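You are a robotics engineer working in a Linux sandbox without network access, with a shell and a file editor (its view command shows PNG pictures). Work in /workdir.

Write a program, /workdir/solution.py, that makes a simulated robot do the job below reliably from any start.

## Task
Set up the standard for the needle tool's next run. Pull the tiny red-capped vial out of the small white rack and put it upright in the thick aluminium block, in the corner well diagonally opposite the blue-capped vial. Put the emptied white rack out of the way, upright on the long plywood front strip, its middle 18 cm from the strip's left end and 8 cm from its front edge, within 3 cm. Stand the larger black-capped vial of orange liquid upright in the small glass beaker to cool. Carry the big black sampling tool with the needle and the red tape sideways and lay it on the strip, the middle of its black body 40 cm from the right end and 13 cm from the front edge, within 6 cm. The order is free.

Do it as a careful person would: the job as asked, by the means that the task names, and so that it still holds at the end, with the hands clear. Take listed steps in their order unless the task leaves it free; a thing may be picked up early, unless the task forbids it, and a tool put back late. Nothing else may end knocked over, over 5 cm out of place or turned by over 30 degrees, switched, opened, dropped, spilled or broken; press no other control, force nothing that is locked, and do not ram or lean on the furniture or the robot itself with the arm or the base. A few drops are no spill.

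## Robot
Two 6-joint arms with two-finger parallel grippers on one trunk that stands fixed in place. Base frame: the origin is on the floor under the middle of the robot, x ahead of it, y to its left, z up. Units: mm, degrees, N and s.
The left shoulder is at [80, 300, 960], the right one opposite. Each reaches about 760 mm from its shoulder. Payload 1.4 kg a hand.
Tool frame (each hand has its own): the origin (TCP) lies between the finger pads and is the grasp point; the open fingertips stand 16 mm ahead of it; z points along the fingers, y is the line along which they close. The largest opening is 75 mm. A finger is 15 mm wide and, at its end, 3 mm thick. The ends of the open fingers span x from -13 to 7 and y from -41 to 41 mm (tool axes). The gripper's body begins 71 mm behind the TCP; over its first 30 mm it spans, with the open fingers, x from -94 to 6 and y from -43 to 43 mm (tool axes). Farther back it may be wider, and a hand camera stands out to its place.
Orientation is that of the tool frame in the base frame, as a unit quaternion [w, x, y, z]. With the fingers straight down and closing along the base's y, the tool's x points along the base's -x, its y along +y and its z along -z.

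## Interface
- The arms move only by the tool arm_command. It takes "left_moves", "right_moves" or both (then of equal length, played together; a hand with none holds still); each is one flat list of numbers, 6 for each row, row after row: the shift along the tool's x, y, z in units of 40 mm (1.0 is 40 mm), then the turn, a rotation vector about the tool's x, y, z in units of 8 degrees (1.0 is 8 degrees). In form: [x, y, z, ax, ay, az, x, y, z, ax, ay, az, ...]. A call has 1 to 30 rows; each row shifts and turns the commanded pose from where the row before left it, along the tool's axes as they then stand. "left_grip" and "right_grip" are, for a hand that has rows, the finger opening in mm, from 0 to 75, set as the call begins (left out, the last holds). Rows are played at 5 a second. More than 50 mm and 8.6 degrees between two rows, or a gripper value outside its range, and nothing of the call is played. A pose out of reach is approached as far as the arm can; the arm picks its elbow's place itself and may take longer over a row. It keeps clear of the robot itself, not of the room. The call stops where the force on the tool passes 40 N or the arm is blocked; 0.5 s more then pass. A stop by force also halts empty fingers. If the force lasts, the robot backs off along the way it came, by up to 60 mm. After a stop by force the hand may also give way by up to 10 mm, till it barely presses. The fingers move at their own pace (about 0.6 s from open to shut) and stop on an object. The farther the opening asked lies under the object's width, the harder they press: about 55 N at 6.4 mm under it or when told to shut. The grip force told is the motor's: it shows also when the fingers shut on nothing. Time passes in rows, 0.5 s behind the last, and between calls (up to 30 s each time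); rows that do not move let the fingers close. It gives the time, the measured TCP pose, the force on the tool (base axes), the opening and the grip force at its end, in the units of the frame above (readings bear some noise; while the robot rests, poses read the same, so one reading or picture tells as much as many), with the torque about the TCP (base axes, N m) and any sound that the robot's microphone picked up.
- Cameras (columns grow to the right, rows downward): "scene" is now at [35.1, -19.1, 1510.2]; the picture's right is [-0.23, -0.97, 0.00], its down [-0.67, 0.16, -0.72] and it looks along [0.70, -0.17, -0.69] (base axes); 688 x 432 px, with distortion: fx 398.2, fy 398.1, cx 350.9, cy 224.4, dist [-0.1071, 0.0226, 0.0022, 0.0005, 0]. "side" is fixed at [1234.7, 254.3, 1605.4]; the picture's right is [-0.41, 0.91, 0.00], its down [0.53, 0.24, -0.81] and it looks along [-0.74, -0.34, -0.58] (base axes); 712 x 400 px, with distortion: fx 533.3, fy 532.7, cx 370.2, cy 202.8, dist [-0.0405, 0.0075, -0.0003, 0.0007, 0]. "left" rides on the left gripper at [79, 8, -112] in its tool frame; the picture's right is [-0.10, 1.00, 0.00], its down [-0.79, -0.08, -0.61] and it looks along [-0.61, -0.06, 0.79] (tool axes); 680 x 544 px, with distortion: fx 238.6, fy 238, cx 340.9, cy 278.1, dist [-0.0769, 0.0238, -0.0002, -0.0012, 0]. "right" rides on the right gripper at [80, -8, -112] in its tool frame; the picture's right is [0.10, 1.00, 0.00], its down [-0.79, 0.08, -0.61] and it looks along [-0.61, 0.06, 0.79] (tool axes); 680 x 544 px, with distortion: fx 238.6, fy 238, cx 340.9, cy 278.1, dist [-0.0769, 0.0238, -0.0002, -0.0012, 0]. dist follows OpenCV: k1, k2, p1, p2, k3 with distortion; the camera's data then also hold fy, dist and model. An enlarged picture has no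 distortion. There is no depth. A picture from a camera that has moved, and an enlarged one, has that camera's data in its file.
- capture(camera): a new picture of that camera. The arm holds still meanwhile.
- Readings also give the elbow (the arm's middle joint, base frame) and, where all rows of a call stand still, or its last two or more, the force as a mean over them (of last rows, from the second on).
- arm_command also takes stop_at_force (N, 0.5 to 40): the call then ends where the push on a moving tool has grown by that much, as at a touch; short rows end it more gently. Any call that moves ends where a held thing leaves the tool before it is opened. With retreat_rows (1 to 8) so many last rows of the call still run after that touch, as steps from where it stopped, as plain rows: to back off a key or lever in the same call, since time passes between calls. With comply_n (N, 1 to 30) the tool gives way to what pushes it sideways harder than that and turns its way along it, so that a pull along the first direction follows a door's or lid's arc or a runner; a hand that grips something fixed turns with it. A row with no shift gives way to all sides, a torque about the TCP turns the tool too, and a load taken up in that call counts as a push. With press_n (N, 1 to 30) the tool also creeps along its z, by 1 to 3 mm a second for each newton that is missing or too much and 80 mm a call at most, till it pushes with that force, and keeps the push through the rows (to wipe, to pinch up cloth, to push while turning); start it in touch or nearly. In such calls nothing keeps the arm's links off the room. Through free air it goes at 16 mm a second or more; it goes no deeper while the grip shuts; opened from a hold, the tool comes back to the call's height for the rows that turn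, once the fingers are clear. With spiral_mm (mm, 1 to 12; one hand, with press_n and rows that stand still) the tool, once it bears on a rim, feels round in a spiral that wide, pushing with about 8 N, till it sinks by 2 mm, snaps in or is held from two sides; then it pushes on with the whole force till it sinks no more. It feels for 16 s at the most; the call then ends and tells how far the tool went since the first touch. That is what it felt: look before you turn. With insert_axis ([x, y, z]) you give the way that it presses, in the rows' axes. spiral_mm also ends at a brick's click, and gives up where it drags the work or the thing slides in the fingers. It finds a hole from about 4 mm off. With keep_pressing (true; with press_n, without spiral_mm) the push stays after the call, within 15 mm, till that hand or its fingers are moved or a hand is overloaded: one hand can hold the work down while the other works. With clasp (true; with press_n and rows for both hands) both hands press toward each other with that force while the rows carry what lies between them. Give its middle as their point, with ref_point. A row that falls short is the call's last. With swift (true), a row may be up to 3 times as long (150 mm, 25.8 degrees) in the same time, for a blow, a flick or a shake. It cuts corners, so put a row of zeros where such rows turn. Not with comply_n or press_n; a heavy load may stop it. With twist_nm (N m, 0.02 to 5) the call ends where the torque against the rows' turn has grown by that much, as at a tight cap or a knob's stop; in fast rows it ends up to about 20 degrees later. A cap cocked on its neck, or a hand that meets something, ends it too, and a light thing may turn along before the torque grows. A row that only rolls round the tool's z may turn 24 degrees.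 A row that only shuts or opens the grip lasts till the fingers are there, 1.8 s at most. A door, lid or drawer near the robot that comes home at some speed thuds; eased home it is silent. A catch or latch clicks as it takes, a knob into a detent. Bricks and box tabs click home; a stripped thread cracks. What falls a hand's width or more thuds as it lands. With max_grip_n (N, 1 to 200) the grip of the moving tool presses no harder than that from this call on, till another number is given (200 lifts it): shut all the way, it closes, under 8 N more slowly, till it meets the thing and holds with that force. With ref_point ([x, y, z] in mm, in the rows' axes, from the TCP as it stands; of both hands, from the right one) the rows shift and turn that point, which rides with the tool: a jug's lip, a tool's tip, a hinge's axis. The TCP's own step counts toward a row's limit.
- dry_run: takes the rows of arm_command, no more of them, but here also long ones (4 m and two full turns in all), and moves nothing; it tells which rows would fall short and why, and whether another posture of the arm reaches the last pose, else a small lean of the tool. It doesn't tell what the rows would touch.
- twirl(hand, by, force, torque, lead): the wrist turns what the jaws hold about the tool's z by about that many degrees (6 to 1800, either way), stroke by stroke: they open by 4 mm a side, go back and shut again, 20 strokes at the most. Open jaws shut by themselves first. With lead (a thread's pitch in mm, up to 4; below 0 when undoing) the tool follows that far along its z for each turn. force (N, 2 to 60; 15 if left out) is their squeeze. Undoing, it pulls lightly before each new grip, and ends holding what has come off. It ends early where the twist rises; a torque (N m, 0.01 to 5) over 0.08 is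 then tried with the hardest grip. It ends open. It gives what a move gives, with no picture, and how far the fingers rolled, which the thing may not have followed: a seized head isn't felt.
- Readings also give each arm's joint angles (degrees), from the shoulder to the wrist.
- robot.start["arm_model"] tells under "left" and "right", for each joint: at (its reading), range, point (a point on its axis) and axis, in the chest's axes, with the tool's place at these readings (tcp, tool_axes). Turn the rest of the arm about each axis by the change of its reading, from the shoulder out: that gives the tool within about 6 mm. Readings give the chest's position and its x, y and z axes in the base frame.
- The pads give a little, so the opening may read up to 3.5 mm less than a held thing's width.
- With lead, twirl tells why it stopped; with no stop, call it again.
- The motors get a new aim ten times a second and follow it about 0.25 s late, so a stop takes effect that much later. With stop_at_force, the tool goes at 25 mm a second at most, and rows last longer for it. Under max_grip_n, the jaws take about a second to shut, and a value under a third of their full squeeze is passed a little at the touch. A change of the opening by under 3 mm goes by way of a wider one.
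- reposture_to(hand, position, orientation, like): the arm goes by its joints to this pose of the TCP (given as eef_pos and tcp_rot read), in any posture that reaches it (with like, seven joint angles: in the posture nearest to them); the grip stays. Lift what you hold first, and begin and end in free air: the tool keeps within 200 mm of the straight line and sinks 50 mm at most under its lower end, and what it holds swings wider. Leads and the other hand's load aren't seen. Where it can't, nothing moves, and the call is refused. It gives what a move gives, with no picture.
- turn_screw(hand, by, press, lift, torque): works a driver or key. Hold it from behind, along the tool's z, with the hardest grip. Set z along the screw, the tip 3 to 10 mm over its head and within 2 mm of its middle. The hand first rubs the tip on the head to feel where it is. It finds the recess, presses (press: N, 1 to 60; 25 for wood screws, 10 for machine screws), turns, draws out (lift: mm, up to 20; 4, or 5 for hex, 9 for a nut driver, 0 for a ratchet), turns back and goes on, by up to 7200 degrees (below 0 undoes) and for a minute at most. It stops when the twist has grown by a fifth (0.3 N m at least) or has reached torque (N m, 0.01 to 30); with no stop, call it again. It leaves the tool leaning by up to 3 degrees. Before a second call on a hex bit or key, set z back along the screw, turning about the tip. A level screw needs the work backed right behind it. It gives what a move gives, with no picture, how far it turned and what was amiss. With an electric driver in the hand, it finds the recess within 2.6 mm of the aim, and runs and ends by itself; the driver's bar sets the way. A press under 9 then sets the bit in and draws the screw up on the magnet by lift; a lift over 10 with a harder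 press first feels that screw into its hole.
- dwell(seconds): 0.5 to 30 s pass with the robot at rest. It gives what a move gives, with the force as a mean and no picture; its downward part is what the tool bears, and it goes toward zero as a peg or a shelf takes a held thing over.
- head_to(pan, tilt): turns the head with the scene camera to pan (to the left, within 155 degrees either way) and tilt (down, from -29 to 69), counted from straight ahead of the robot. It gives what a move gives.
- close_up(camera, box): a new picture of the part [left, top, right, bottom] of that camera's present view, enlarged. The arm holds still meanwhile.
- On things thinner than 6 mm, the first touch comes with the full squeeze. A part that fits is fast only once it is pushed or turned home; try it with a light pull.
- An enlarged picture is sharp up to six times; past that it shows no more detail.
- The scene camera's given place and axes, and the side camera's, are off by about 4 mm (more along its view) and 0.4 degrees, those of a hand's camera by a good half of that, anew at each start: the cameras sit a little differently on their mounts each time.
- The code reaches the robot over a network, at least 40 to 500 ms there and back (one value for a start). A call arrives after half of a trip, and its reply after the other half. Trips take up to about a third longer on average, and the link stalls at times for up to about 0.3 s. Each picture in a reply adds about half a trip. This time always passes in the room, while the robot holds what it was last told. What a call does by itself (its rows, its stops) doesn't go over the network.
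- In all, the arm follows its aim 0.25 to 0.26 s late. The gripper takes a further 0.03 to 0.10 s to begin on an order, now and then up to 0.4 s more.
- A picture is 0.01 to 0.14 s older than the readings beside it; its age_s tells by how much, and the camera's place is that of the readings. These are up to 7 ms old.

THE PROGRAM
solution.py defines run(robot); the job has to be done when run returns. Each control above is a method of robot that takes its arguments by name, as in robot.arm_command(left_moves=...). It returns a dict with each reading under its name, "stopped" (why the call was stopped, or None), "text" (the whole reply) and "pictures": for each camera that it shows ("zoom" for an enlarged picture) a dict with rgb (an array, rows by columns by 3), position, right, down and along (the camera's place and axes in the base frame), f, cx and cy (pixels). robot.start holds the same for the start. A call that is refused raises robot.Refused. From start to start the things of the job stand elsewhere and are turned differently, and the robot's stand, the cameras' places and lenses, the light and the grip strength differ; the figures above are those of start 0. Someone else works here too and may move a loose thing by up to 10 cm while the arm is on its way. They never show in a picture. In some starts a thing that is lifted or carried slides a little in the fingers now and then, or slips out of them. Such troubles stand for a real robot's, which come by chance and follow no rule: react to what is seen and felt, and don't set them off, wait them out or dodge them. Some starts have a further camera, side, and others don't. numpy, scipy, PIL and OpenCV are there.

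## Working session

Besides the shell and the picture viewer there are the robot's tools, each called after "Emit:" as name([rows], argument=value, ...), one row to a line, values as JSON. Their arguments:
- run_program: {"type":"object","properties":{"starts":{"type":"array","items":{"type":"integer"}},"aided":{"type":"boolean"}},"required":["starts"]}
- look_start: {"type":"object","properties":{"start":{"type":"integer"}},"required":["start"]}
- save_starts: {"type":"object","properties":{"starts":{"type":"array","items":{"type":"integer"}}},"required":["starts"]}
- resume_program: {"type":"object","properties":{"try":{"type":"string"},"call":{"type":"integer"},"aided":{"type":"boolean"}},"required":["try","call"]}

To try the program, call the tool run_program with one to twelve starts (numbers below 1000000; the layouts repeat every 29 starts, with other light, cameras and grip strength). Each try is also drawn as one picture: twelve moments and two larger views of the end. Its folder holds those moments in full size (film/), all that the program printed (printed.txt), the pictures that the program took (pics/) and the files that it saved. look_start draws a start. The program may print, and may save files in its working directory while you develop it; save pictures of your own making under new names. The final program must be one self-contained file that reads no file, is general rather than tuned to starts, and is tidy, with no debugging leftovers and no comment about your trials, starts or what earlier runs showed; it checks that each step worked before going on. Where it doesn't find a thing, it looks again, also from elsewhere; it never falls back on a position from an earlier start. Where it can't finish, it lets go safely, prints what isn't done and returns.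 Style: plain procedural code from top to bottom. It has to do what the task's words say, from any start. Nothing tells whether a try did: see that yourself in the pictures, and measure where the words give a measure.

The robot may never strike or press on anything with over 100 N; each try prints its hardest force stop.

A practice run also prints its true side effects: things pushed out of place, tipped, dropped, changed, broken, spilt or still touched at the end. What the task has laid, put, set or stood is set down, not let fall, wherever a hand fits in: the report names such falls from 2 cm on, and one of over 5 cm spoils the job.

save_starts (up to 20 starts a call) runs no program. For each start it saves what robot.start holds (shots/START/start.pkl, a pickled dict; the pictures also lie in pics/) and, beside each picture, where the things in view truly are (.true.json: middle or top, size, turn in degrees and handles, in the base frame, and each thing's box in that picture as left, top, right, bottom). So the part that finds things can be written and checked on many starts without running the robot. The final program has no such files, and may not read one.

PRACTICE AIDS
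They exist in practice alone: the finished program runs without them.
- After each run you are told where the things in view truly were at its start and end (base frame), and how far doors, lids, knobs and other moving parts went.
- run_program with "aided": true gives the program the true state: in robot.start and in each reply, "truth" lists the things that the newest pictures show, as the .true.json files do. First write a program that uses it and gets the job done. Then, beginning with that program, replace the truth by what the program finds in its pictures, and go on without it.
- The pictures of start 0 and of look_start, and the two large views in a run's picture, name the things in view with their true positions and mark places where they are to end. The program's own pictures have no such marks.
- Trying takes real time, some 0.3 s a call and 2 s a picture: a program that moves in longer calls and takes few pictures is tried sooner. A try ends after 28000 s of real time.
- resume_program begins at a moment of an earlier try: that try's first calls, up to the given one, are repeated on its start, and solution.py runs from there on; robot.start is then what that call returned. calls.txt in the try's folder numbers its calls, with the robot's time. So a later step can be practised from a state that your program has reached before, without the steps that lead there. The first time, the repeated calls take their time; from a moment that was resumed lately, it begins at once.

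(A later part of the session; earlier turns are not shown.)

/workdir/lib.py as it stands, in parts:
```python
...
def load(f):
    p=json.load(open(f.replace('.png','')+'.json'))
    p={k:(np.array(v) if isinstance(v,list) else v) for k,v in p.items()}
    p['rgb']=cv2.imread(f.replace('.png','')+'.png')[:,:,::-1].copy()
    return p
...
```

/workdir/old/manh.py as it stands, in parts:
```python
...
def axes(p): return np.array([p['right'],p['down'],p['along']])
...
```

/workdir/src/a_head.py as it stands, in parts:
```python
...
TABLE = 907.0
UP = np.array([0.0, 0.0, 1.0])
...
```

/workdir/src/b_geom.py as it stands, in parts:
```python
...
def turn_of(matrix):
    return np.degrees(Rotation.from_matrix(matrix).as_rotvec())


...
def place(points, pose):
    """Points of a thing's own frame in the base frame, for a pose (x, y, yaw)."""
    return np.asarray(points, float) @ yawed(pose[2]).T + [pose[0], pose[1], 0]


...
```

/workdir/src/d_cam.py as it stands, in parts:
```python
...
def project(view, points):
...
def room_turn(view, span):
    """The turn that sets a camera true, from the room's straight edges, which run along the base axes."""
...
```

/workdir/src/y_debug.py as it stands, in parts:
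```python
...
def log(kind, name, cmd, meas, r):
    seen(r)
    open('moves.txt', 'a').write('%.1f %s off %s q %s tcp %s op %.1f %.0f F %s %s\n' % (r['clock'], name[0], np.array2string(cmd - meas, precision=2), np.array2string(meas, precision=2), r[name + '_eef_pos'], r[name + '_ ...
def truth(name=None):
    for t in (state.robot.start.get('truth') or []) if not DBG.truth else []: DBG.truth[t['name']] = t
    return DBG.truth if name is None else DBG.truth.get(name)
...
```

```bash
cd /workdir; cat > off.py <<'EOF'
# offline helpers
import glob,pickle,sys,os
_src=''.join(open(f).read() for f in sorted(glob.glob('/workdir/src/[a-x]_*.py')))
exec(compile(_src,'src','exec'))
np.set_printoptions(precision=1,suppress=True,linewidth=200)
def say(*a,level=1): pass
def keep(v): return v
def lv(f):
    d=pickle.load(open(f,'rb')); d['rgb']=cv2.imdecode(d['rgb'],1)[:,:,::-1].copy(); d['file']=f; return SimpleNamespace(**d)
def views(pat): return [lv(f) for f in sorted(glob.glob(pat))]
def tc(v,n):
    t=v.truth[n]; return np.array(t.get('centre') or t['top'],float)
def mont(ims,cols,out='/tmp/m.png',s=1.0,names=None):
    ims=[cv2.resize(i if i.ndim==3 else cv2.cvtColor(i,cv2.COLOR_GRAY2RGB),None,fx=s,fy=s,interpolation=cv2.INTER_AREA if s<1 else cv2.INTER_CUBIC) for i in ims]
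    H=max(i.shape[0] for i in ims); W=max(i.shape[1] for i in ims); M=np.zeros((H*((len(ims)-1)//cols+1),W*cols,3),np.uint8)
    for k,i in enumerate(ims):
        y,x=k//cols*H,k%cols*W; M[y:y+i.shape[0],x:x+i.shape[1]]=i
        if names: cv2.putText(M,str(names[k]),(x+3,y+14),0,0.45,(255,255,0),1)
    cv2.imwrite(out,M[:,:,::-1])
def dots(v,P,col=(0,255,0),im=None):
    im=v.rgb.copy() if im is None else im
    for u,w in project(v,np.asarray(P,float).reshape(-1,3)):
        if abs(u)<5000 and abs(w)<5000: cv2.circle(im,(int(round(u*16)),int(round(w*16))),14,col,-1,cv2.LINE_AA,4)
    return im
def short(v): return v.file.split('runs/')[-1].replace('start','s').replace('.pkl','')
EOF
cat runs/009_start0/log.txt | grep -v view; python -c "
exec(open('off.py').read())
V=views('runs/009_start0/v00[0-6]*'); V=V[:3]+V[4:]; mont([v.rgb for v in V],2,names=[short(v) for v in V])
V=views('runs/009_start0/v*left*'); V=V[1::2]; mont([v.rgb for v in V],2,'/tmp/m2.png',names=[short(v) for v in V])"
```

```text
30 settle 5 [0.3 0.2 3. ] [-0.3 -0.5  0.7 -0.9  0.   0. ]
30 look left [ 1.9 -3.1 -2. ] [-0.3 -0.7 -0.7 -1.2  0.6  3.1]
33 settle 1 [0.1 0.2 0.9] [-0.6  0.3  0.3 -0.4  0.1 -0.6]
33 look left [0.2 0.  0.1] [-0.3 -0.6 -0.6 -1.1  0.8  3.1]
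36 settle 1 [0.2 1.1 0.1] [-0.1 -1.   1.2 -1.   0.2 -0.1]
36 look left [-0.4  0.  -0.3] [-0.3 -0.6 -0.6 -1.1  0.3  2.9]
43 settle 3 [0.2 0.4 1.1] [-0.5  0.7 -0.6  0.9  0.   0.1]
43 look left [ 0.4 -0.1  0.4] [-0.2 -0.6 -0.6 -1.1  0.9  3.1]
66 settle 5 [-0.1 -0.4  2.1] [ 0.2 -0.6  0.8 -0.5 -0.3  0.3]
66 look right [-1.9 -0.2  1.5] [ 0.2  0.   0.   0.  -0.3 -2.3]
70 settle 2 [-0.6  0.3  0.7] [-0.2  0.7 -0.7  0.1  0.2  0.4]
70 look right [-0.1  0.   0.3] [ 0.2  0.   0.   0.  -0.1 -2.5]
```

View /tmp/m.png

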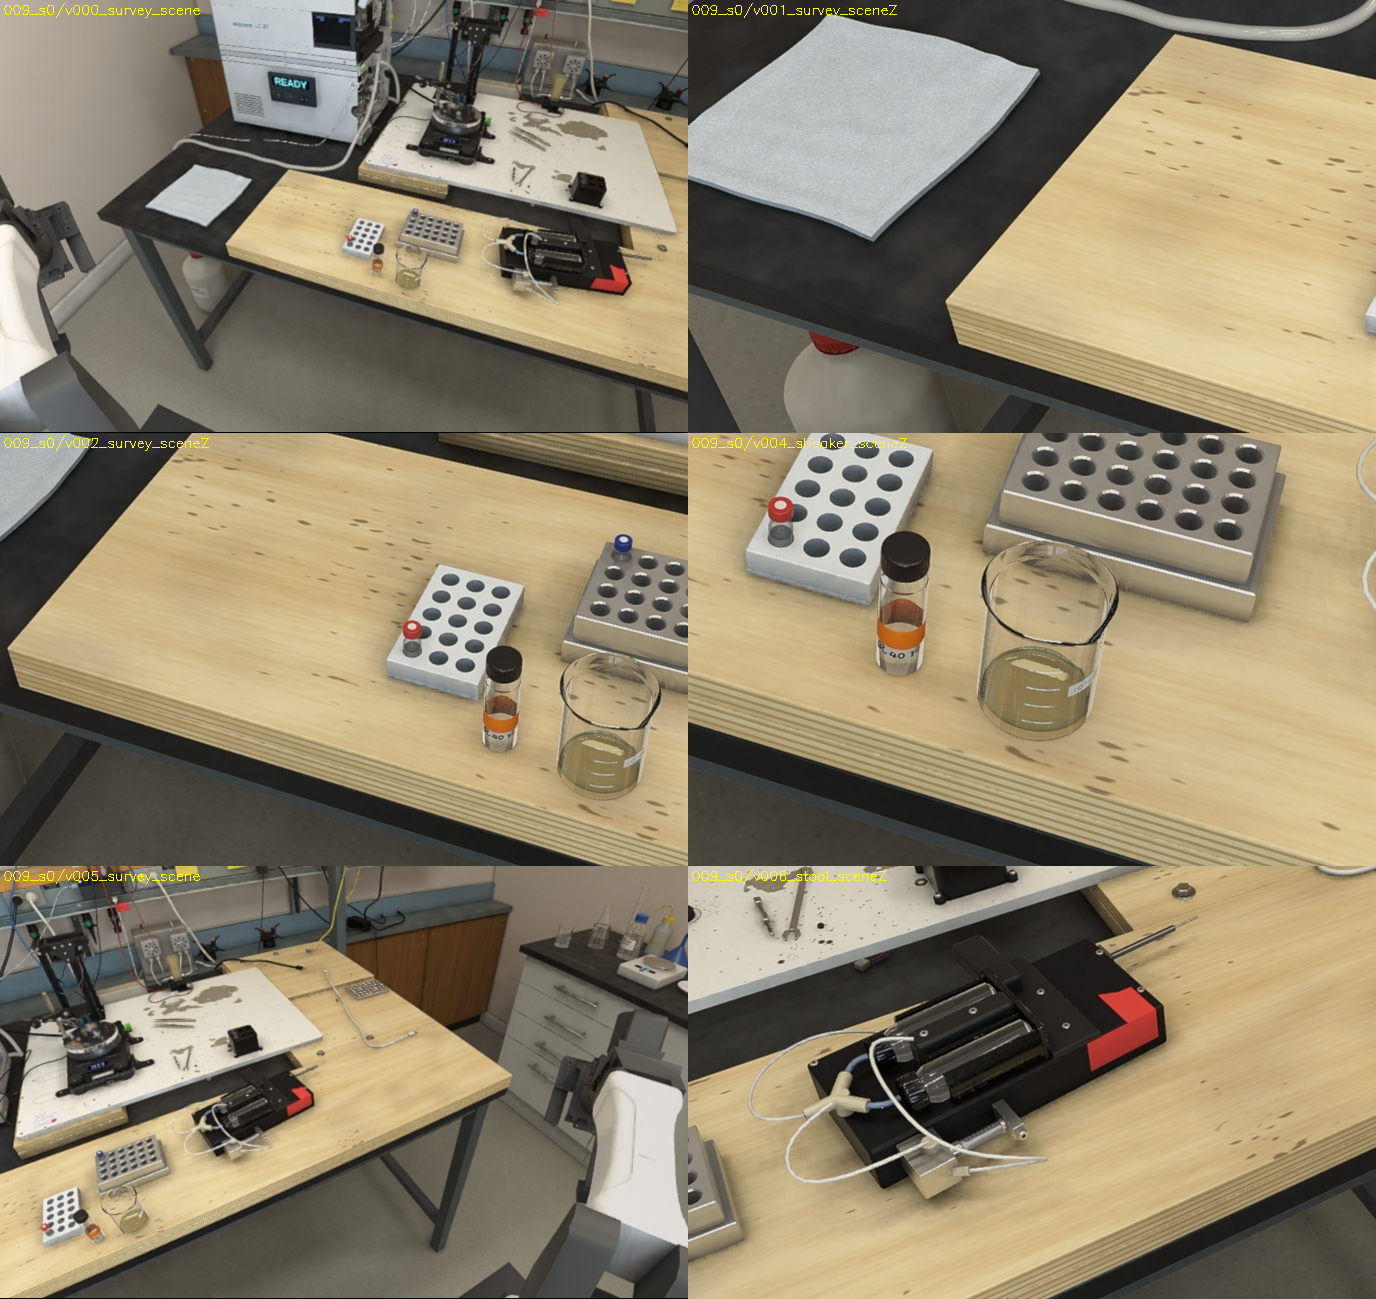

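View /tmp/m2.png

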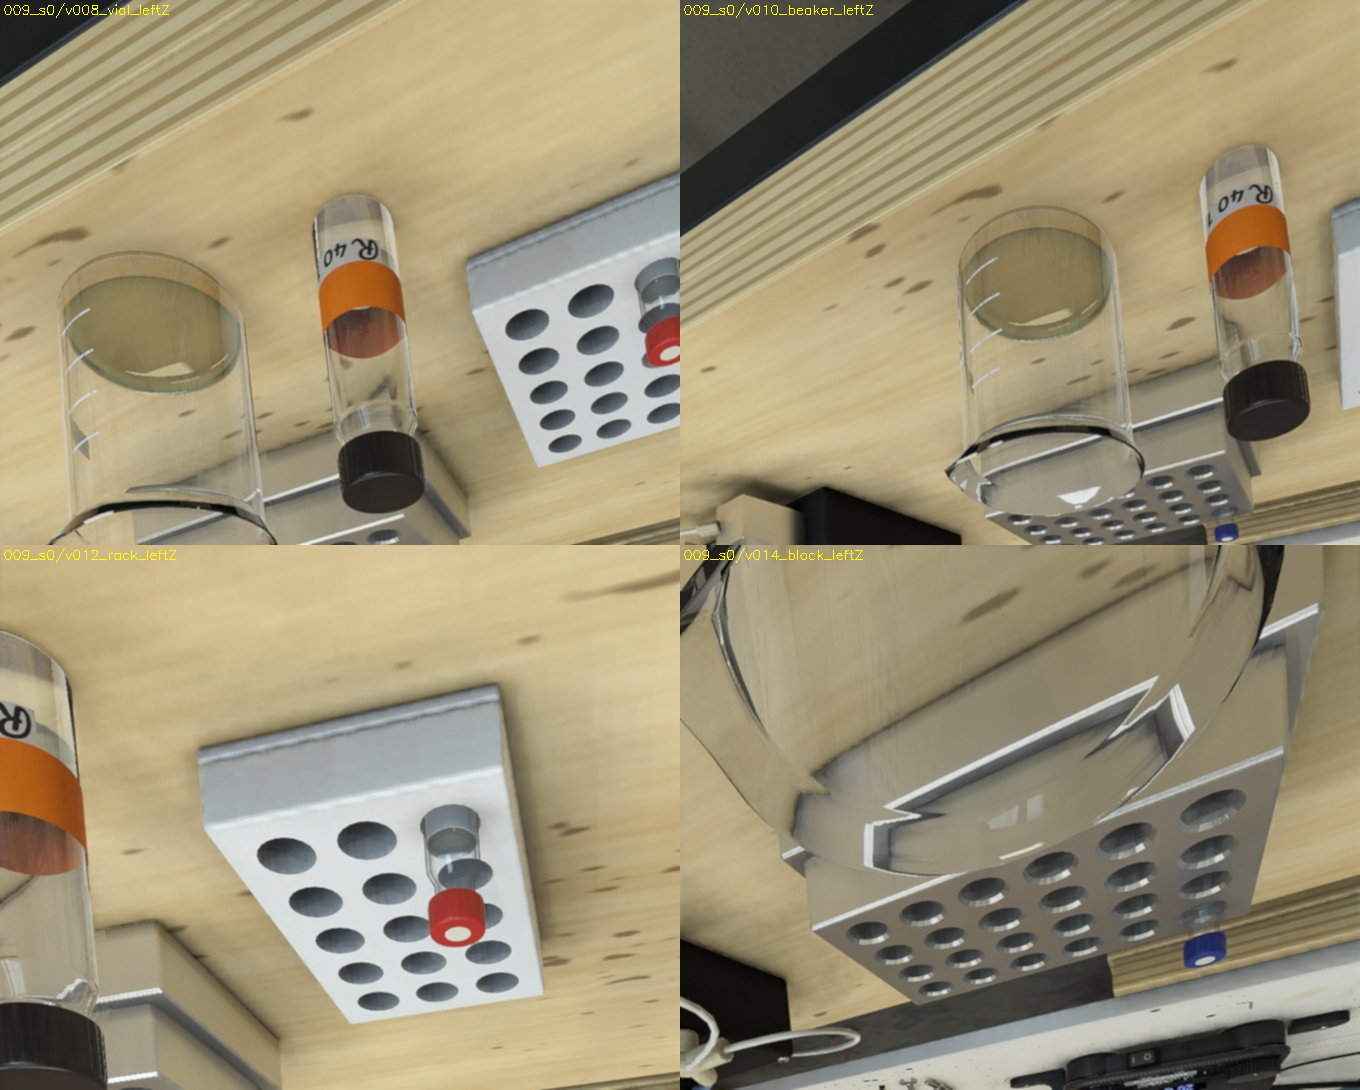

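Emit:
run_program(starts=[15,16,11,22,28], aided=true)

```text
start 15: the program ran to its end; ended at 62 s after 50 calls; force stops 0; side effects: none; picture: runs/010_start15/film.png
truly, at the start (base frame, mm): red-capped standard vial middle [644.0, 380.0, 926.0], turned -90.0 degrees; front right well of the vial block top [673.0, 45.0, 926.0], turned -90.0 degrees; reaction vial middle [580.0, 170.0, 942.0], turned -90.0 degrees; small beaker middle [569.0, 57.0, 944.0], turned -33.0 degrees; white vial rack middle [680.0, 362.0, 915.0], turned -90.0 degrees; plywood front strip top [671.0, -135.0, 907.0], turned -90.0 degrees; needle sampling tool middle [707.0, -237.0, 948.0], turned 19.0 degrees; syringe plunger middle [641.0, -205.0, 931.0], slid to 0.0 (shut 0.0, open 30.0); solvent vial middle [673.0, -189.0, 961.0], turned 19.0 degrees; solvent vial cap middle [671.0, -183.0, 961.0], turned 19.0 degrees; solvent vial middle [724.0, -172.0, 961.0], turned 19.0 degrees; solvent vial cap middle [722.0, -166.0, 961.0], turned 19.0 degrees; vial cap middle [644.0, 380.0, 942.0], turned -90.0 degrees; lab wipe cloth middle [703.0, 698.0, 872.0]
truly, at the end (base frame, mm): front right well of the vial block top [673.0, 45.0, 926.0], turned -90.0 degrees; reaction vial middle [580.0, 170.0, 942.0], turned -90.0 degrees; small beaker middle [569.0, 57.0, 944.0], turned -33.0 degrees; white vial rack middle [680.0, 362.0, 915.0], turned -90.0 degrees; plywood front strip top [671.0, -135.0, 907.0], turned -90.0 degrees; needle sampling tool middle [707.0, -237.0, 948.0], turned 19.0 degrees; solvent vial middle [673.0, -189.0, 961.0], turned 19.0 degrees; syringe plunger middle [641.0, -205.0, 931.0], slid to 0.0 (shut 0.0, open 30.0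); solvent vial middle [724.0, -172.0, 961.0], turned 19.0 degrees; solvent vial cap middle [671.0, -183.0, 961.0], turned 19.0 degrees; solvent vial cap middle [722.0, -166.0, 961.0], turned 19.0 degrees; open vial middle [960.0, -215.0, 965.0], turned -90.0 degrees; open vial middle [987.0, -215.0, 965.0], turned -90.0 degrees; aluminum vial block middle [700.0, 90.0, 927.0], turned -90.0 degrees; washer middle [984.0, -196.0, 921.0], turned -92.0 degrees; dark nut middle [962.0, -100.0, 922.0], turned -92.0 degrees
truly, parts that move: syringe plunger slides from 0 (shut) to 30 (open) mm: 0 at the start, 0 to 0 on the way, 0 at the end; hotplate power switch turns from -12 (shut) to 12 (open) degrees: 12 at the start, 12 to 12 on the way, 12 at the end

start 16: the program ran to its end; ended at 68 s after 57 calls; force stops 0; side effects: none; picture: runs/010_start16/film.png
truly, at the start (base frame, mm): red-capped standard vial middle [550.0, 406.0, 926.0], turned -90.0 degrees; front right well of the vial block top [573.0, 95.0, 926.0], turned -90.0 degrees; reaction vial middle [480.0, 220.0, 942.0], turned -90.0 degrees; small beaker middle [470.0, 47.0, 944.0], turned 126.0 degrees; white vial rack middle [586.0, 388.0, 915.0], turned -90.0 degrees; plywood front strip top [571.0, -85.0, 907.0], turned -90.0 degrees; needle sampling tool middle [560.0, -200.0, 948.0], turned 180.0 degrees; solvent vial cap middle [523.0, -263.0, 961.0], turned 180.0 degrees; solvent vial middle [523.0, -257.0, 961.0], turned 180.0 degrees; solvent vial cap middle [576.0, -263.0, 961.0], turned 180.0 degrees; solvent vial middle [576.0, -257.0, 961.0], turned 180.0 degrees; syringe plunger middle [612.0, -252.0, 931.0], slid to 0.0 (shut 0.0, open 30.0);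 vial cap middle [550.0, 406.0, 942.0], turned -90.0 degrees; lab wipe cloth middle [603.0, 748.0, 872.0]; reaction vial cap middle [480.0, 220.0, 975.0], turned -90.0 degrees
truly, at the end (base frame, mm): front right well of the vial block top [573.0, 95.0, 926.0], turned -90.0 degrees; reaction vial middle [480.0, 220.0, 942.0], turned -90.0 degrees; small beaker middle [470.0, 47.0, 944.0], turned 126.0 degrees; white vial rack middle [586.0, 388.0, 915.0], turned -90.0 degrees; plywood front strip top [571.0, -85.0, 907.0], turned -90.0 degrees; needle sampling tool middle [560.0, -200.0, 948.0], turned 180.0 degrees; solvent vial middle [523.0, -257.0, 961.0], turned 180.0 degrees; solvent vial middle [576.0, -257.0, 961.0], turned 180.0 degrees; solvent vial cap middle [523.0, -263.0, 961.0], turned 180.0 degrees; solvent vial cap middle [576.0, -263.0, 961.0], turned 180.0 degrees; syringe plunger middle [612.0, -252.0, 931.0], slid to 0.0 (shut 0.0, open 30.0); aluminum vial block middle [600.0, 140.0, 927.0], turned -90.0 degrees; open vial middle [860.0, -165.0, 965.0], turned -90.0 degrees; vial cap middle [627.0, 185.0, 958.0], turned -90.0 degrees; open vial middle [887.0, -165.0, 965.0], turned -90.0 degrees; sample vial middle [627.0, 185.0, 942.0], turned -90.0 degrees
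truly, parts that move: syringe plunger slides from 0 (shut) to 30 (open) mm: 0 at the start, 0 to 0 on the way, 0 at the end; hotplate power switch turns from -12 (shut) to 12 (open) degrees: 12 at the start, 12 to 12 on the way, 12 at the end

start 11: the program ran to its end; ended at 66 s after 62 calls; force stops 0; side effects: none; picture: runs/010_start11/film.png
truly, at the start (base frame, mm): red-capped standard vial middle [625.0, 289.0, 926.0], turned -90.0 degrees; front right well of the vial block top [573.0, 95.0, 926.0], turned -90.0 degrees; reaction vial middle [480.0, 220.0, 942.0], turned -90.0 degrees; small beaker middle [567.0, 29.0, 944.0], turned -86.0 degrees; white vial rack middle [661.0, 271.0, 915.0], turned -90.0 degrees; plywood front strip top [571.0, -85.0, 907.0], turned -90.0 degrees; needle sampling tool middle [599.0, -238.0, 948.0], turned 162.0 degrees; reaction vial cap middle [480.0, 220.0, 975.0], turned -90.0 degrees; solvent vial cap middle [544.0, -286.0, 961.0], turned 162.0 degrees; solvent vial middle [546.0, -280.0, 961.0], turned 162.0 degrees; solvent vial cap middle [595.0, -303.0, 961.0], turned 162.0 degrees; solvent vial middle [597.0, -297.0, 961.0], turned 162.0 degrees; vial cap middle [625.0, 289.0, 942.0], turned -90.0 degrees; syringe plunger middle [632.0, -303.0, 931.0], slid to 0.0 (shut 0.0, open 30.0); aluminum vial block middle [600.0, 140.0, 927.0], turned -90.0 degrees; vial cap middle [627.0, 185.0, 958.0], turned -90.0 degrees
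truly, at the end (base frame, mm): red-capped standard vial middle [625.0, 289.0, 926.0], turned -90.0 degrees; front right well of the vial block top [573.0, 95.0, 926.0], turned -90.0 degrees; reaction vial middle [480.0, 220.0, 942.0], turned -90.0 degrees; small beaker middle [567.0, 29.0, 944.0], turned -86.0 degrees; white vial rack middle [661.0, 271.0, 915.0], turned -90.0 degrees; plywood front strip top [571.0, -85.0, 907.0], turned -90.0 degrees; needle sampling tool middle [599.0, -238.0, 948.0], turned 162.0 degrees; solvent vial middle [546.0, -280.0, 961.0], turned 162.0 degrees; solvent vial middle [597.0, -297.0, 961.0], turned 162.0 degrees; solvent vial cap middle [544.0, -286.0, 961.0], turned 162.0 degrees; solvent vial cap middle [595.0, -303.0, 961.0], turned 162.0 degrees; syringe plunger middle [632.0, -303.0, 931.0], slid to 0.0 (shut 0.0, open 30.0); open vial middle [860.0, -165.0, 965.0], turned -90.0 degrees; aluminum vial block middle [600.0, 140.0, 927.0], turned -90.0 degrees; open vial middle [887.0, -165.0, 965.0], turned -90.0 degrees; white wire connector middle [858.0, -73.0, 872.0], turned -60.0 degrees
truly, parts that move: syringe plunger slides from 0 (shut) to 30 (open) mm: 0 at the start, 0 to 0 on the way, 0 at the end; hotplate power switch turns from -12 (shut) to 12 (open) degrees: 12 at the start, 12 to 12 on the way, 12 at the end; heat knob turns from 0 (shut) to 270 (open) degrees: 0 at the start, 0 to 0 on the way, 0 at the end; stir knob turns from 0 (shut) to 270 (open) degrees: 0 at the start, 0 to 0 on the way, 0 at the end

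start 22: the program ran to its end; ended at 76 s after 66 calls; force stops 0; side effects: none; picture: runs/010_start22/film.png
truly, at the start (base frame, mm): red-capped standard vial middle [650.0, 479.0, 926.0], turned -90.0 degrees; front right well of the vial block top [623.0, 145.0, 926.0], turned -90.0 degrees; reaction vial middle [530.0, 270.0, 942.0], turned -90.0 degrees; small beaker middle [519.0, 153.0, 944.0], turned 15.0 degrees; white vial rack middle [686.0, 461.0, 915.0], turned -90.0 degrees; plywood front strip top [621.0, -35.0, 907.0], turned -90.0 degrees; needle sampling tool middle [658.0, -157.0, 948.0], turned 10.0 degrees; syringe plunger middle [597.0, -116.0, 931.0], slid to 0.0 (shut 0.0, open 30.0); solvent vial middle [632.0, -104.0, 961.0], turned 10.0 degrees; solvent vial cap middle [631.0, -98.0, 961.0], turned 10.0 degrees; solvent vial middle [684.0, -95.0, 961.0], turned 10.0 degrees; solvent vial cap middle [683.0, -88.0, 961.0], turned 10.0 degrees; reaction vial cap middle [530.0, 270.0, 975.0], turned -90.0 degrees; lab wipe cloth middle [653.0, 798.0, 872.0]
truly, at the end (base frame, mm): front right well of the vial block top [623.0, 145.0, 926.0], turned -90.0 degrees; reaction vial middle [530.0, 270.0, 942.0], turned -90.0 degrees; small beaker middle [519.0, 153.0, 944.0], turned 15.0 degrees; white vial rack middle [686.0, 461.0, 915.0], turned -90.0 degrees; plywood front strip top [621.0, -35.0, 907.0], turned -90.0 degrees; needle sampling tool middle [658.0, -157.0, 948.0], turned 10.0 degrees; solvent vial middle [632.0, -104.0, 961.0], turned 10.0 degrees; syringe plunger middle [597.0, -116.0, 931.0], slid to 0.0 (shut 0.0, open 30.0); solvent vial cap middle [631.0, -98.0, 961.0], turned 10.0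 degrees; solvent vial middle [684.0, -95.0, 961.0], turned 10.0 degrees; solvent vial cap middle [683.0, -88.0, 961.0], turned 10.0 degrees; open vial middle [910.0, -115.0, 965.0], turned -90.0 degrees; aluminum vial block middle [650.0, 190.0, 927.0], turned -90.0 degrees; open vial middle [937.0, -115.0, 965.0], turned -90.0 degrees; washer middle [934.0, -96.0, 921.0], turned -92.0 degrees; white wire connector middle [908.0, -23.0, 872.0], turned -60.0 degrees
truly, parts that move: syringe plunger slides from 0 (shut) to 30 (open) mm: 0 at the start, 0 to 0 on the way, 0 at the end; chromatograph power switch turns from -12 (shut) to 12 (open) degrees: 12 at the start, 12 to 12 on the way, 12 at the end; heat knob turns from 0 (shut) to 270 (open) degrees: 0 at the start, 0 to 0 on the way, 0 at the end; purge key slides from 0 (shut) to 2 (open) mm: -0 at the start, -0 to -0 on the way, -0 at the end; hotplate power switch turns from -12 (shut) to 12 (open) degrees: 12 at the start, 12 to 12 on the way, 12 at the end

start 28: the program ran to its end; ended at 68 s after 57 calls; force stops 0; side effects: none; picture: runs/010_start28/film.png
truly, at the start (base frame, mm): red-capped standard vial middle [467.0, 293.0, 926.0], turned -90.0 degrees; front right well of the vial block top [573.0, 95.0, 926.0], turned -90.0 degrees; reaction vial middle [480.0, 220.0, 942.0], turned -90.0 degrees; small beaker middle [503.0, 149.0, 944.0], turned 157.0 degrees; white vial rack middle [503.0, 275.0, 915.0], turned -90.0 degrees; plywood front strip top [571.0, -85.0, 907.0], turned -90.0 degrees; needle sampling tool middle [567.0, -144.0, 948.0], turned 0.0 degrees; vial cap middle [467.0, 293.0, 942.0], turned -90.0 degrees; reaction vial cap middle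 [480.0, 220.0, 975.0], turned -90.0 degrees; syringe plunger middle [514.0, -93.0, 931.0], slid to 0.0 (shut 0.0, open 30.0); solvent vial middle [550.0, -87.0, 961.0], turned 0.0 degrees; aluminum vial block middle [600.0, 140.0, 927.0], turned -90.0 degrees; sample vial middle [627.0, 185.0, 942.0], turned -90.0 degrees; vial cap middle [627.0, 185.0, 958.0], turned -90.0 degrees; solvent vial cap middle [550.0, -81.0, 961.0], turned 0.0 degrees; solvent vial middle [603.0, -87.0, 961.0], turned 0.0 degrees
truly, at the end (base frame, mm): red-capped standard vial middle [467.0, 293.0, 926.0], turned -90.0 degrees; front right well of the vial block top [573.0, 95.0, 926.0], turned -90.0 degrees; reaction vial middle [480.0, 220.0, 942.0], turned -90.0 degrees; small beaker middle [503.0, 149.0, 944.0], turned 157.0 degrees; white vial rack middle [503.0, 275.0, 915.0], turned -90.0 degrees; plywood front strip top [571.0, -85.0, 907.0], turned -90.0 degrees; needle sampling tool middle [567.0, -144.0, 948.0], turned 0.0 degrees; solvent vial middle [550.0, -87.0, 961.0], turned 0.0 degrees; syringe plunger middle [514.0, -93.0, 931.0], slid to 0.0 (shut 0.0, open 30.0); solvent vial cap middle [550.0, -81.0, 961.0], turned 0.0 degrees; solvent vial middle [603.0, -87.0, 961.0], turned 0.0 degrees; solvent vial cap middle [603.0, -81.0, 961.0], turned 0.0 degrees; aluminum vial block middle [600.0, 140.0, 927.0], turned -90.0 degrees; vial cap middle [627.0, 185.0, 958.0], turned -90.0 degrees; sample vial middle [627.0, 185.0, 942.0], turned -90.0 degrees; open vial middle [860.0, -165.0, 965.0], turned -90.0 degrees
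truly, parts that move: syringe plunger slides from 0 (shut) to 30 (open) mm: 0 at the start, 0 to 0 on the way, 0 at the end
```

```bash
cd /workdir; python -c "
exec(open('off.py').read())
V=views('runs/010*/v014*')[:4]+views('runs/010*/v*tool_rightZ*')[:2]; mont([v.rgb for v in V],3,names=[short(v) for v in V],s=0.75)
def col(v,p):
    u,w=project(v,np.array(p,float)); return np.median(v.rgb[int(w)-2:int(w)+3,int(u)-2:int(u)+3].reshape(-1,3),0)
for v in views('runs/0[01][09]*/v004*'):
    b=tc(v,'small beaker'); print(short(v),'wood',np.median(v.rgb.reshape(-1,3),0),'disc',col(v,[b[0],b[1]+12,914]))
"
```

```text
009_s0/v004_sbeaker_sceneZ wood [183. 164. 126.] disc [142. 124.  82.]
010_s11/v004_sbeaker_sceneZ wood [179. 162. 122.] disc [121. 111.  85.]
010_s15/v004_sbeaker_sceneZ wood [206. 186. 149.] disc [146. 131.  97.]
010_s16/v004_sbeaker_sceneZ wood [184. 163. 118.] disc [137. 118.  77.]
010_s22/v004_sbeaker_sceneZ wood [238. 198. 139.] disc [171. 139.  88.]
010_s28/v004_sbeaker_sceneZ wood [212. 181. 132.] disc [159. 131.  81.]
```

View /tmp/m.png

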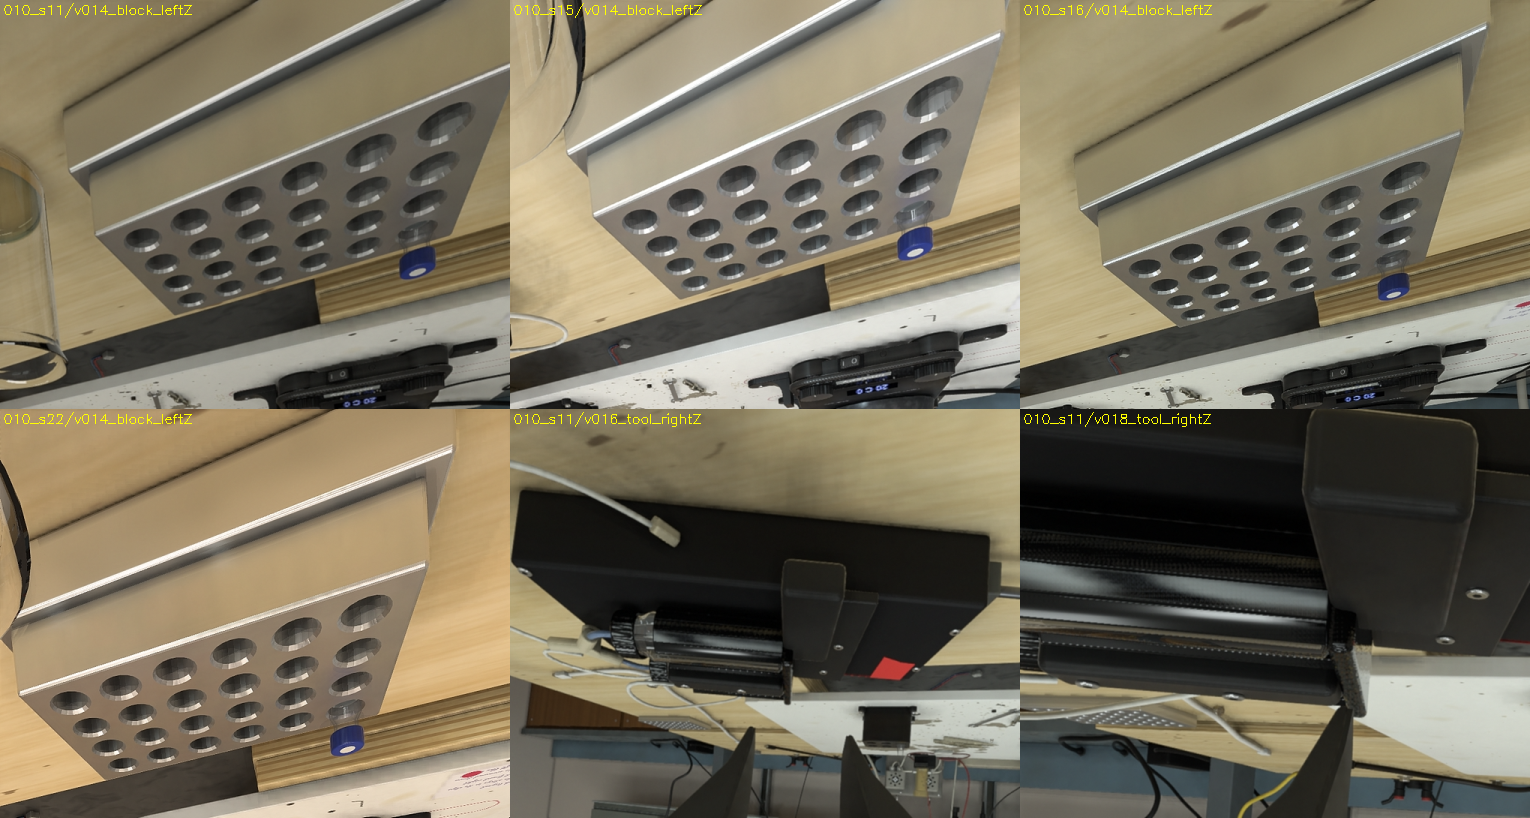

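```bash
cd /workdir; cat > src/e_models.py <<'EOF'

# ---------------------------------------------------------------- what the things look like
# A thing has marks for the wide search: (colour, spot radius or 0 for an area, full contrast, weight, points),
# and convex parts whose outlines serve the exact fit: (colour, corners).

def grid(xs, ys, z):
    return np.array([[x, y, z] for x in xs for y in ys], float)


def ring(centre, radius, count=20):
    angles = np.arange(count) * 2 * np.pi / count
    return np.asarray(centre, float) + radius * np.c_[np.cos(angles), np.sin(angles), 0 * angles]


def cylinder(x, y, radius, low, high):
    return np.r_[ring([x, y, low], radius), ring([x, y, high], radius)]


def box(xs, ys, low, high):
    return np.r_[grid(xs, ys, low), grid(xs, ys, high)]


RACK_TOP, BLOCK_TOP, WELL_FLOOR, BEAKER_FLOOR, GLASS_TOP = TABLE + np.array([16, 40, 19, 7, 73])
RED_TOP, SMALL_VIAL = TABLE + 38, 35
RACK_HOLES = grid(np.arange(-36, 37, 18), (-18, 0, 18), RACK_TOP)
WELLS = grid(np.arange(-27, 28, 18), np.arange(-45, 46, 18), BLOCK_TOP)
TOOL_SCREWS = np.array([[39.7, -149.6, 35], [-21, -149.6, 35], [59.4, 81.8, 35], [19.2, -84.4, 41],
                        [-27.2, -79.5, 41], [0, -22, 69], [0, 16.2, 69]]) + TABLE * UP
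TOOL_TAPE = np.array([[-5.1, -120.8, 34], [-13.1, -145.7, 34], [-46.4, -119.2, 34], [-46.4, -150, 34]]) + TABLE * UP
TOOL_MIDDLE = np.array([10, -34, TABLE + 17.0])
STRIP_LENGTH, STRIP_DEPTH = 1280, 300

LOOKS = {
    'strip': SimpleNamespace(
        yaws=np.arange(-4, 5, 2), good=0.3,
        marks=[('wood', 0, 1, 1, grid((10, 60, 120), (-630, -600, 600, 630), TABLE)),
               ('wood', 0, 1, 1, grid([6], np.arange(-600, 601, 100), TABLE - 35)),
               ('wood', 0, 1, -1, grid((20, 60, 120, 200), (-655, 655), TABLE)),
               ('wood', 0, 1, -1, grid([-10], np.arange(-600, 601, 100), TABLE - 35))],
        parts=[('wood', box((0, STRIP_DEPTH), (-STRIP_LENGTH / 2, STRIP_LENGTH / 2), TABLE - 35, TABLE))]),
    'rack': SimpleNamespace(
        yaws=np.arange(-90, 90, 3), good=0.6,
        marks=[('dark', 6, 0.35, 1, RACK_HOLES),
               ('blue', 0, 0.3, 1, grid((-45, -9, 9, 45), (-27, -9, 9, 27), RACK_TOP)),
               ('blue', 0, 0.3, -1, np.r_[grid((-40, 0, 40), (-42, 42), TABLE + 8), grid((-62, 62), (-20, 0, 20), TABLE + 8)])],
        parts=[('dark', ring(hole, 6.3)) for hole in RACK_HOLES]),
    'block': SimpleNamespace(
        yaws=np.arange(-90, 90, 3), good=0.5,
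        marks=[('dark', 6, 0.3, 1, WELLS),
               ('dark', 6, 0.3, -0.4, np.r_[grid((-45, 45), (-45, -9, 9, 45), BLOCK_TOP), grid((-27, 27), (-63, 63), BLOCK_TOP)])],
        parts=[('dark', ring(well, 7.2)) for well in WELLS]),
    'orange vial': SimpleNamespace(
        yaws=[0], good=0.6,
        marks=[('dark', 11, 0.8, 1, [[0, 0, GLASS_TOP - 5]]), ('orange', 11, 0.4, 1, [[0, 0, TABLE + 30]])],
        parts=[('dark', cylinder(0, 0, 10.5, GLASS_TOP - 11, GLASS_TOP)),
               ('orange', cylinder(0, 0, 10.5, TABLE + 24, TABLE + 36))]),
    'beaker': SimpleNamespace(
        yaws=[0], good=0.4,
        marks=[('dark', 3, 0.2, 0.5, ring([0, 0, GLASS_TOP], 29, 12)),
               ('olive', 0, 0.25, 2, np.r_[ring([0, 0, BEAKER_FLOOR], 20, 12), ring([0, 0, BEAKER_FLOOR], 10, 4)]),
               ('olive', 0, 0.25, -2, ring([0, 0, BEAKER_FLOOR], 34, 16))],
        parts=[('dark', ring([0, 0, BEAKER_FLOOR], 25.5, 32))]),
    'tool': SimpleNamespace(
        yaws=np.arange(-180, 180, 3), good=0.5,
        marks=[('dark', 0, 1.3, 1, np.r_[grid((-38, 58), (-105, -60, -15, 30, 78), TABLE + 34), grid((15, 58), [-146], TABLE + 34),
                                       grid((-38, 10, 58), (-146, 78), TABLE + 5)]),
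               ('dark', 0, 1.3, -1, np.r_[grid((-58, 78), (-140, -110, 75), TABLE + 34), grid((-58, 78), (-140, -110, 75), TABLE),
                                        grid((-35, 20), (-168, 100), TABLE + 34), grid((-35, 20), (-168, 100), TABLE)]),
               ('red', 0, 0.6, 1, grid((-40, -20), (-140, -127), TABLE + 34)),
               ('light', 3, 0.4, 0.7, TOOL_SCREWS)],
        parts=[('dark', box((-46.5, 66), (-156, 88), TABLE, TABLE + 34))] + [('light', ring(screw, 3, 10)) for screw in TOOL_SCREWS]),
}

EOF
cat > src/f_match.py <<'EOF'

# ---------------------------------------------------------------- finding things in pictures

def colour(view, name):
    """How strongly each pixel has a colour, as a log ratio to the plywood in the same picture."""
    if not hasattr(view, 'tints'):
        logs = np.log(cv2.GaussianBlur(view.rgb.astype(np.float32), (0, 0), 0.7) + 15)
        sample = logs[::4, ::4].reshape(-1, 3)
        warm = sample[(abs(sample[:, 0] - sample[:, 2] - 0.45) < 0.25) & (abs(sample[:, 0] - sample[:, 1] - 0.13) < 0.12)]
        wood = np.median(warm[warm[:, 1] >= np.median(warm[:, 1])], 0) if len(warm) > 50 else np.log([205, 185, 140])
        red, green, blue = np.moveaxis(logs - wood.astype(np.float32), 2, 0)
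        light = (red + green + blue) / 3
        unlike = np.hypot(red - green, 0.8 * (green - blue))
        view.tints = {'light': light, 'dark': -light, 'red': red - green, 'orange': red - blue, 'blue': blue - red,
                      'wood': np.clip(1.3 - 5 * unlike - np.maximum(abs(light) - 0.5, 0) * 2, 0, 1),
                      'olive': np.clip(np.minimum(-light - 0.08, 1.0 + light), 0, 1) * (unlike < 0.2)}
    return view.tints[name]


def sampled(image, pixels, outside=0.0):
    pixels = pixels.astype(np.float32)
    return cv2.remap(image, pixels[..., 0], pixels[..., 1], cv2.INTER_LINEAR, borderValue=outside)


def mark_map(view, tint, radius, full, plane, step):
    """How well each point of a level plane shows a mark, from -1 to 1."""
    flat = sampled(colour(view, tint), project(view, plane))
    if not radius:
        return np.clip(flat / full, 0, 1)
    reach = int(1.5 * radius / step) + 1
    distance = step * np.hypot(*np.mgrid[-reach:reach + 1, -reach:reach + 1])
    inner, outer = distance <= 0.8 * radius, (distance > 1.1 * radius) & (distance <= 1.5 * radius + step / 2)
    return np.clip(cv2.filter2D(flat, -1, inner / inner.sum() - outer / outer.sum()) / full, -1, 1)


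def search(view, marks, xs, ys, yaws, step=2.0, rise=0.0):
    """The best pose (x, y, yaw) of a thing within ranges of x and y, and its score from 0 to 1."""
    margin = int(max(np.linalg.norm(np.array(mark[4])[:, :2], axis=1).max() + 2 * mark[1] for mark in marks) / step) + 2
    rows, columns = int((xs[1] - xs[0]) / step) + 1, int((ys[1] - ys[0]) / step) + 1
    x, y = np.meshgrid(xs[0] + step * np.arange(-margin, rows + margin),
                       ys[0] + step * np.arange(-margin, columns + margin), indexing='ij')
    layers = []
    for tint, radius, full, weight, points in marks:
        points = np.array(points, float)
        for height in np.unique(points[:, 2]):
            plane = np.dstack([x, y, np.full_like(x, height - rise)])
            layers.append((weight / len(points) * mark_map(view, tint, radius, full, plane, step), points[points[:, 2] == height]))
    best = -np.inf, None
    for yaw in yaws:
        score = np.zeros((rows, columns), np.float32)
        for layer, points in layers:
            for i, j in np.rint(place(points, (0, 0, yaw))[:, :2] / step).astype(int) + margin:
                score += layer[i:i + rows, j:j + columns]
        i, j = np.unravel_index(score.argmax(), score.shape)
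        if score[i, j] > best[0]:
            best = score[i, j], np.array([xs[0] + step * i, ys[0] + step * j, yaw])
    return best[1], best[0] / sum(max(mark[3], 0) for mark in marks)


def outline(view, corners, pose, rise):
    """Points along the outline of a convex part in a picture, in the thing's frame, with their outward normals."""
    pixels = project(view, place(corners, pose) - rise * UP)
    hull = cv2.convexHull(pixels.astype(np.float32), returnPoints=False)[:, 0]
    points, normals = [], []
    for a, b in zip(hull, np.roll(hull, -1)):
        side = pixels[b] - pixels[a]
        count = int(min(np.linalg.norm(side) / 9, 150)) + 1
        shares = (np.arange(count)[:, None] + 0.5) / count
        points += list(corners[a] + shares * (corners[b] - corners[a]))
        normals += [np.array([side[1], -side[0]]) / max(np.linalg.norm(side), 1e-6)] * count
    return np.array(points), np.array(normals)


def edges(view, parts, pose, rise, reach):
    """Near each outline point, the place where the part's colour falls off most steeply."""
    found = []
    steps = np.linspace(-1, 1, 41)
    height, width = view.rgb.shape[:2]
    for tint, corners in parts:
        points, normals = outline(view, corners, pose, rise)
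        there = place(points, pose) - rise * UP
        pixels = project(view, there)
        scale = view.focal[0] / np.maximum((there - view.position) @ view.axes[2], 20)
        span = np.maximum(reach * scale, 3)
        track = pixels[:, None] + (steps[:, None] * span[:, None, None]) * normals[:, None]
        fall = sampled(colour(view, tint), track - 1.2 * normals[:, None]) - sampled(colour(view, tint), track + 1.2 * normals[:, None])
        peak = (fall * (1 - 0.5 * steps ** 2)).argmax(1)
        near = np.maximum(fall - 0.7 * fall[np.arange(len(peak)), peak, None], 0) * (abs(steps - steps[peak, None]) * span[:, None] < 3)
        shift = span * (near @ steps) / (near.sum(1) + 1e-9)
        inside = np.all((track > 2) & (track < [width - 3, height - 3]), axis=(1, 2))
        found.append(np.c_[points, normals, pixels + shift[:, None] * normals, scale, fall.max(1)][inside])
    return np.concatenate(found)


def fit(view, parts, pose, rise=0.0, free=(1, 1, 1, 1), reaches=(3, 2, 1.2, 1)):
    """Fit the parts' outlines to the picture. Gives the pose, the camera's missing height, and the share that fits."""
    values, free = np.r_[pose, rise].astype(float), np.array(free, bool)
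    share = 0.0
    for reach in reaches:
        found = edges(view, parts, values[:3], values[3], reach)
        if len(found) < 12:
            return values[:3], values[3], 0.0
        points, normals, pixels, scale, strength = found[:, :3], found[:, 3:5], found[:, 5:7], found[:, 7], found[:, 8]
        weight = np.clip(strength / 0.15, 0, 1)

        def misfit(change):
            trial = values.copy()
            trial[free] += change
            gaps = ((project(view, place(points, trial) - trial[3] * UP) - pixels) * normals).sum(1)
            return gaps / np.maximum(0.2 * reach * scale, 0.6)

        change = least_squares(lambda c: np.r_[np.sqrt(weight) * misfit(c), 0.1 * c], np.zeros(free.sum()), loss='cauchy').x
        share = np.mean((abs(misfit(change)) < 2) & (strength > 0.06))
        values[free] += change
    return values[:3], values[3], share

EOF
cat > t1.py <<'EOF'
exec(open('off.py').read())
import time
TN={'rack':'white vial rack','block':'front right well of the vial block','orange vial':'reaction vial','beaker':'small beaker','tool':'needle sampling tool','strip':'plywood front strip'}
def tpose(v,n):
    t=v.truth[TN[n]]; c=tc(v,TN[n])
    if n=='tool': return np.r_[place([10.2,56.6,0],[c[0],c[1],t['yaw']])[:2],t['yaw']]
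    if n=='block': return np.r_[c[:2]+[27,45],0]
    if n=='strip': return np.r_[c[:2]+[-131,-5],0]
    return np.r_[c[:2],0 if n!='rack' else t['yaw']+90]
def draw(v,parts,pose,rise,im=None):
    im=v.rgb.copy() if im is None else im
    for t,c in parts: dots(v,place(outline(v,c,pose,rise)[0],pose)-rise*UP,im=im)
    return im
if __name__=='__main__':
  for d in sorted(glob.glob('runs/0[01][09]*')):
    A,B=views(d+'/v00[05]*'); s=d[5:]
    for v in (A,B):
        E=room_turn(v,2); v.axes=v.axes@E.T; s+=' E%s'%turn_of(E)
    print(s)
    for n,v in [('strip',A),('strip',B),('rack',A),('block',A),('orange vial',A),('beaker',A),('tool',B)]:
        t0=time.time(); L=LOOKS[n]; T=tpose(v,n)
        if n=='strip': p,sc=search(v,L.marks,(300,700),(-350,150),L.yaws,4)
        else: p,sc=search(v,L.marks,(T[0]-200,T[0]+200),(-500,620),L.yaws,3 if n=='tool' else 2)
        q,r,sh=fit(v,L.parts,p,free=(1,1,len(L.yaws)>1,0),reaches=(8,5,3) if n in('strip','tool') else (3,2))
        print('   %-12s'%n,p-T,'%.2f'%sc,q-T,'%.2f %.1fs'%(sh,time.time()-t0))
EOF
python t1.py
```

```text
009_start0 E[0.3 0.1 0. ] E[0.4 0.  0.1]
   strip        [-6. -6.  0.] 0.60 [-4.5  1.3 -0.1] 0.88 0.4s
   strip        [  -6. -170.    0.] 0.69 [  -6.5 -147.5   -0. ] 0.62 0.4s
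   rack         [-2. -2.  0.] 0.92 [-1.3 -0.5 -0.6] 0.99 0.6s
   block        [-2. -2.  0.] 0.98 [-1.5  0.2 -0.3] 0.65 0.5s
   orange vial  [-8. -2.  0.] 0.92 [-4.4 -1.6  0. ] 0.59 0.1s
   beaker       [-124. -453.    0.] 0.72 [-125.  -448.1    0. ] 0.00 0.1s
   tool         [1.  4.5 1. ] 0.68 [-0.3  3.3  0.3] 0.67 0.6s
010_start11 E[0.1 0.3 0.4] E[0.4 0.2 0.5]
   strip        [ -8. -12.   0.] 0.63 [-5.5 -4.6  0. ] 0.90 0.3s
   strip        [  -8. -152.    0.] 0.57 [  -6.4 -135.3    0.1] 0.71 0.3s
   rack         [-4. -5.  0.] 0.89 [-4.  -4.2 -0.6] 0.99 0.4s
   block        [-6. -4.  0.] 1.00 [-4.1 -2.8 -0.1] 0.72 0.4s
   orange vial  [-10.  -6.   0.] 0.88 [-6.2 -5.2  0. ] 0.68 0.1s
   beaker       [-4. -7.  0.] 0.68 [-3.8 -2.7  0. ] 0.94 0.1s
   tool         [-2.  -1.3  0. ] 0.74 [-2.4 -2.4 -0.3] 0.71 0.7s
010_start15 E[-0.2 -0.  -0.1] E[-0.   0.1  0. ]
   strip        [-8.  2.  0.] 0.63 [-4.5 -1.8  0.1] 0.88 0.3s
   strip        [  -8. -170.    0.] 0.69 [  -3.5 -169.8    0.1] 0.59 0.3s
   rack         [-2. -2.  0.] 0.86 [-2.1 -2.1 -0.7] 0.99 0.4s
   block        [-4.  0. -3.] 0.95 [-3.3 -0.1 -0.5] 0.96 0.5s
   orange vial  [-10.  -2.   0.] 0.95 [-4.9 -1.6  0. ] 0.57 0.1s
   beaker       [-2.  1.  0.] 0.70 [-0.1 -0.6  0. ] 0.94 0.1s
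   tool         [ 4.   4.2 -1. ] 0.70 [ 4.2  1.6 -0.7] 0.70 0.6s
010_start16 E[-0.1 -0.  -0.1] E[ 0.   0.1 -0.1]
   strip        [-8. -4.  0.] 0.63 [-2.7  0.6 -0. ] 0.93 0.3s
   strip        [-8. -4.  0.] 0.56 [-5.9 -2.8 -0. ] 0.84 0.3s
   rack         [ 2. -2.  0.] 0.95 [ 0.7 -2.1 -0.3] 0.99 0.4s
   block        [ 0. -4.  0.] 1.01 [ 0.6 -2.4 -0. ] 0.63 0.4s
   orange vial  [-6. -6.  0.] 0.85 [-3.1 -4.1  0. ] 0.61 0.1s
   beaker       [ 0. -5.  0.] 0.76 [-0.4 -4.3  0. ] 0.97 0.1s
   tool         [   1.    -6.4 -360. ] 0.79 [  -0.3   -5.1 -360.4] 0.81 0.6s
010_start22 E[-0.2 -0.2  0. ] E[-0.2  0.1  0.1]
   strip        [-10.   6.   0.] 0.57 [-3.9  6.9 -0.1] 0.82 0.3s
   strip        [ -10. -230.    0.] 0.47 [  -4.4 -237.9   -0. ] 0.52 0.3s
   rack         [2. 3. 0.] 0.86 [ 1.4  3.2 -0.4] 0.99 0.4s
   block        [0. 0. 0.] 0.99 [ 0.2  1.5 -0.3] 0.91 0.4s
   orange vial  [-6. -2.  0.] 0.93 [-3.1 -0.   0. ] 0.61 0.1s
   beaker       [-102. -557.    0.] 0.54 [ -94.8 -560.7    0. ] 0.05 0.1s
   tool         [ 7.   7.5 -1. ] 0.73 [ 5.5  6.9 -0.2] 0.75 0.5s
010_start28 E[ 0.1 -0.2 -0.5] E[-0.  -0.1 -0.5]
   strip        [-4. 12.  0.] 0.60 [-1.3  7.3 -0. ] 0.91 0.2s
   strip        [4. 4. 0.] 0.58 [ 0.2  4.8 -0. ] 0.82 0.2s
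   rack         [2. 5. 0.] 0.97 [ 1.7  5.  -0.2] 0.99 0.3s
   block        [2. 4. 0.] 1.00 [ 1.8  5.5 -0.1] 0.62 0.3s
   orange vial  [-4.  2.  0.] 0.95 [-1.2  3.8  0. ] 0.70 0.1s
   beaker       [ 152. -207.    0.] 0.56 [ 141.3 -209.7    0. ] 0.53 0.1s
   tool         [7.  4.4 0. ] 0.77 [ 7.8  4.  -0.1] 0.78 0.4s
```

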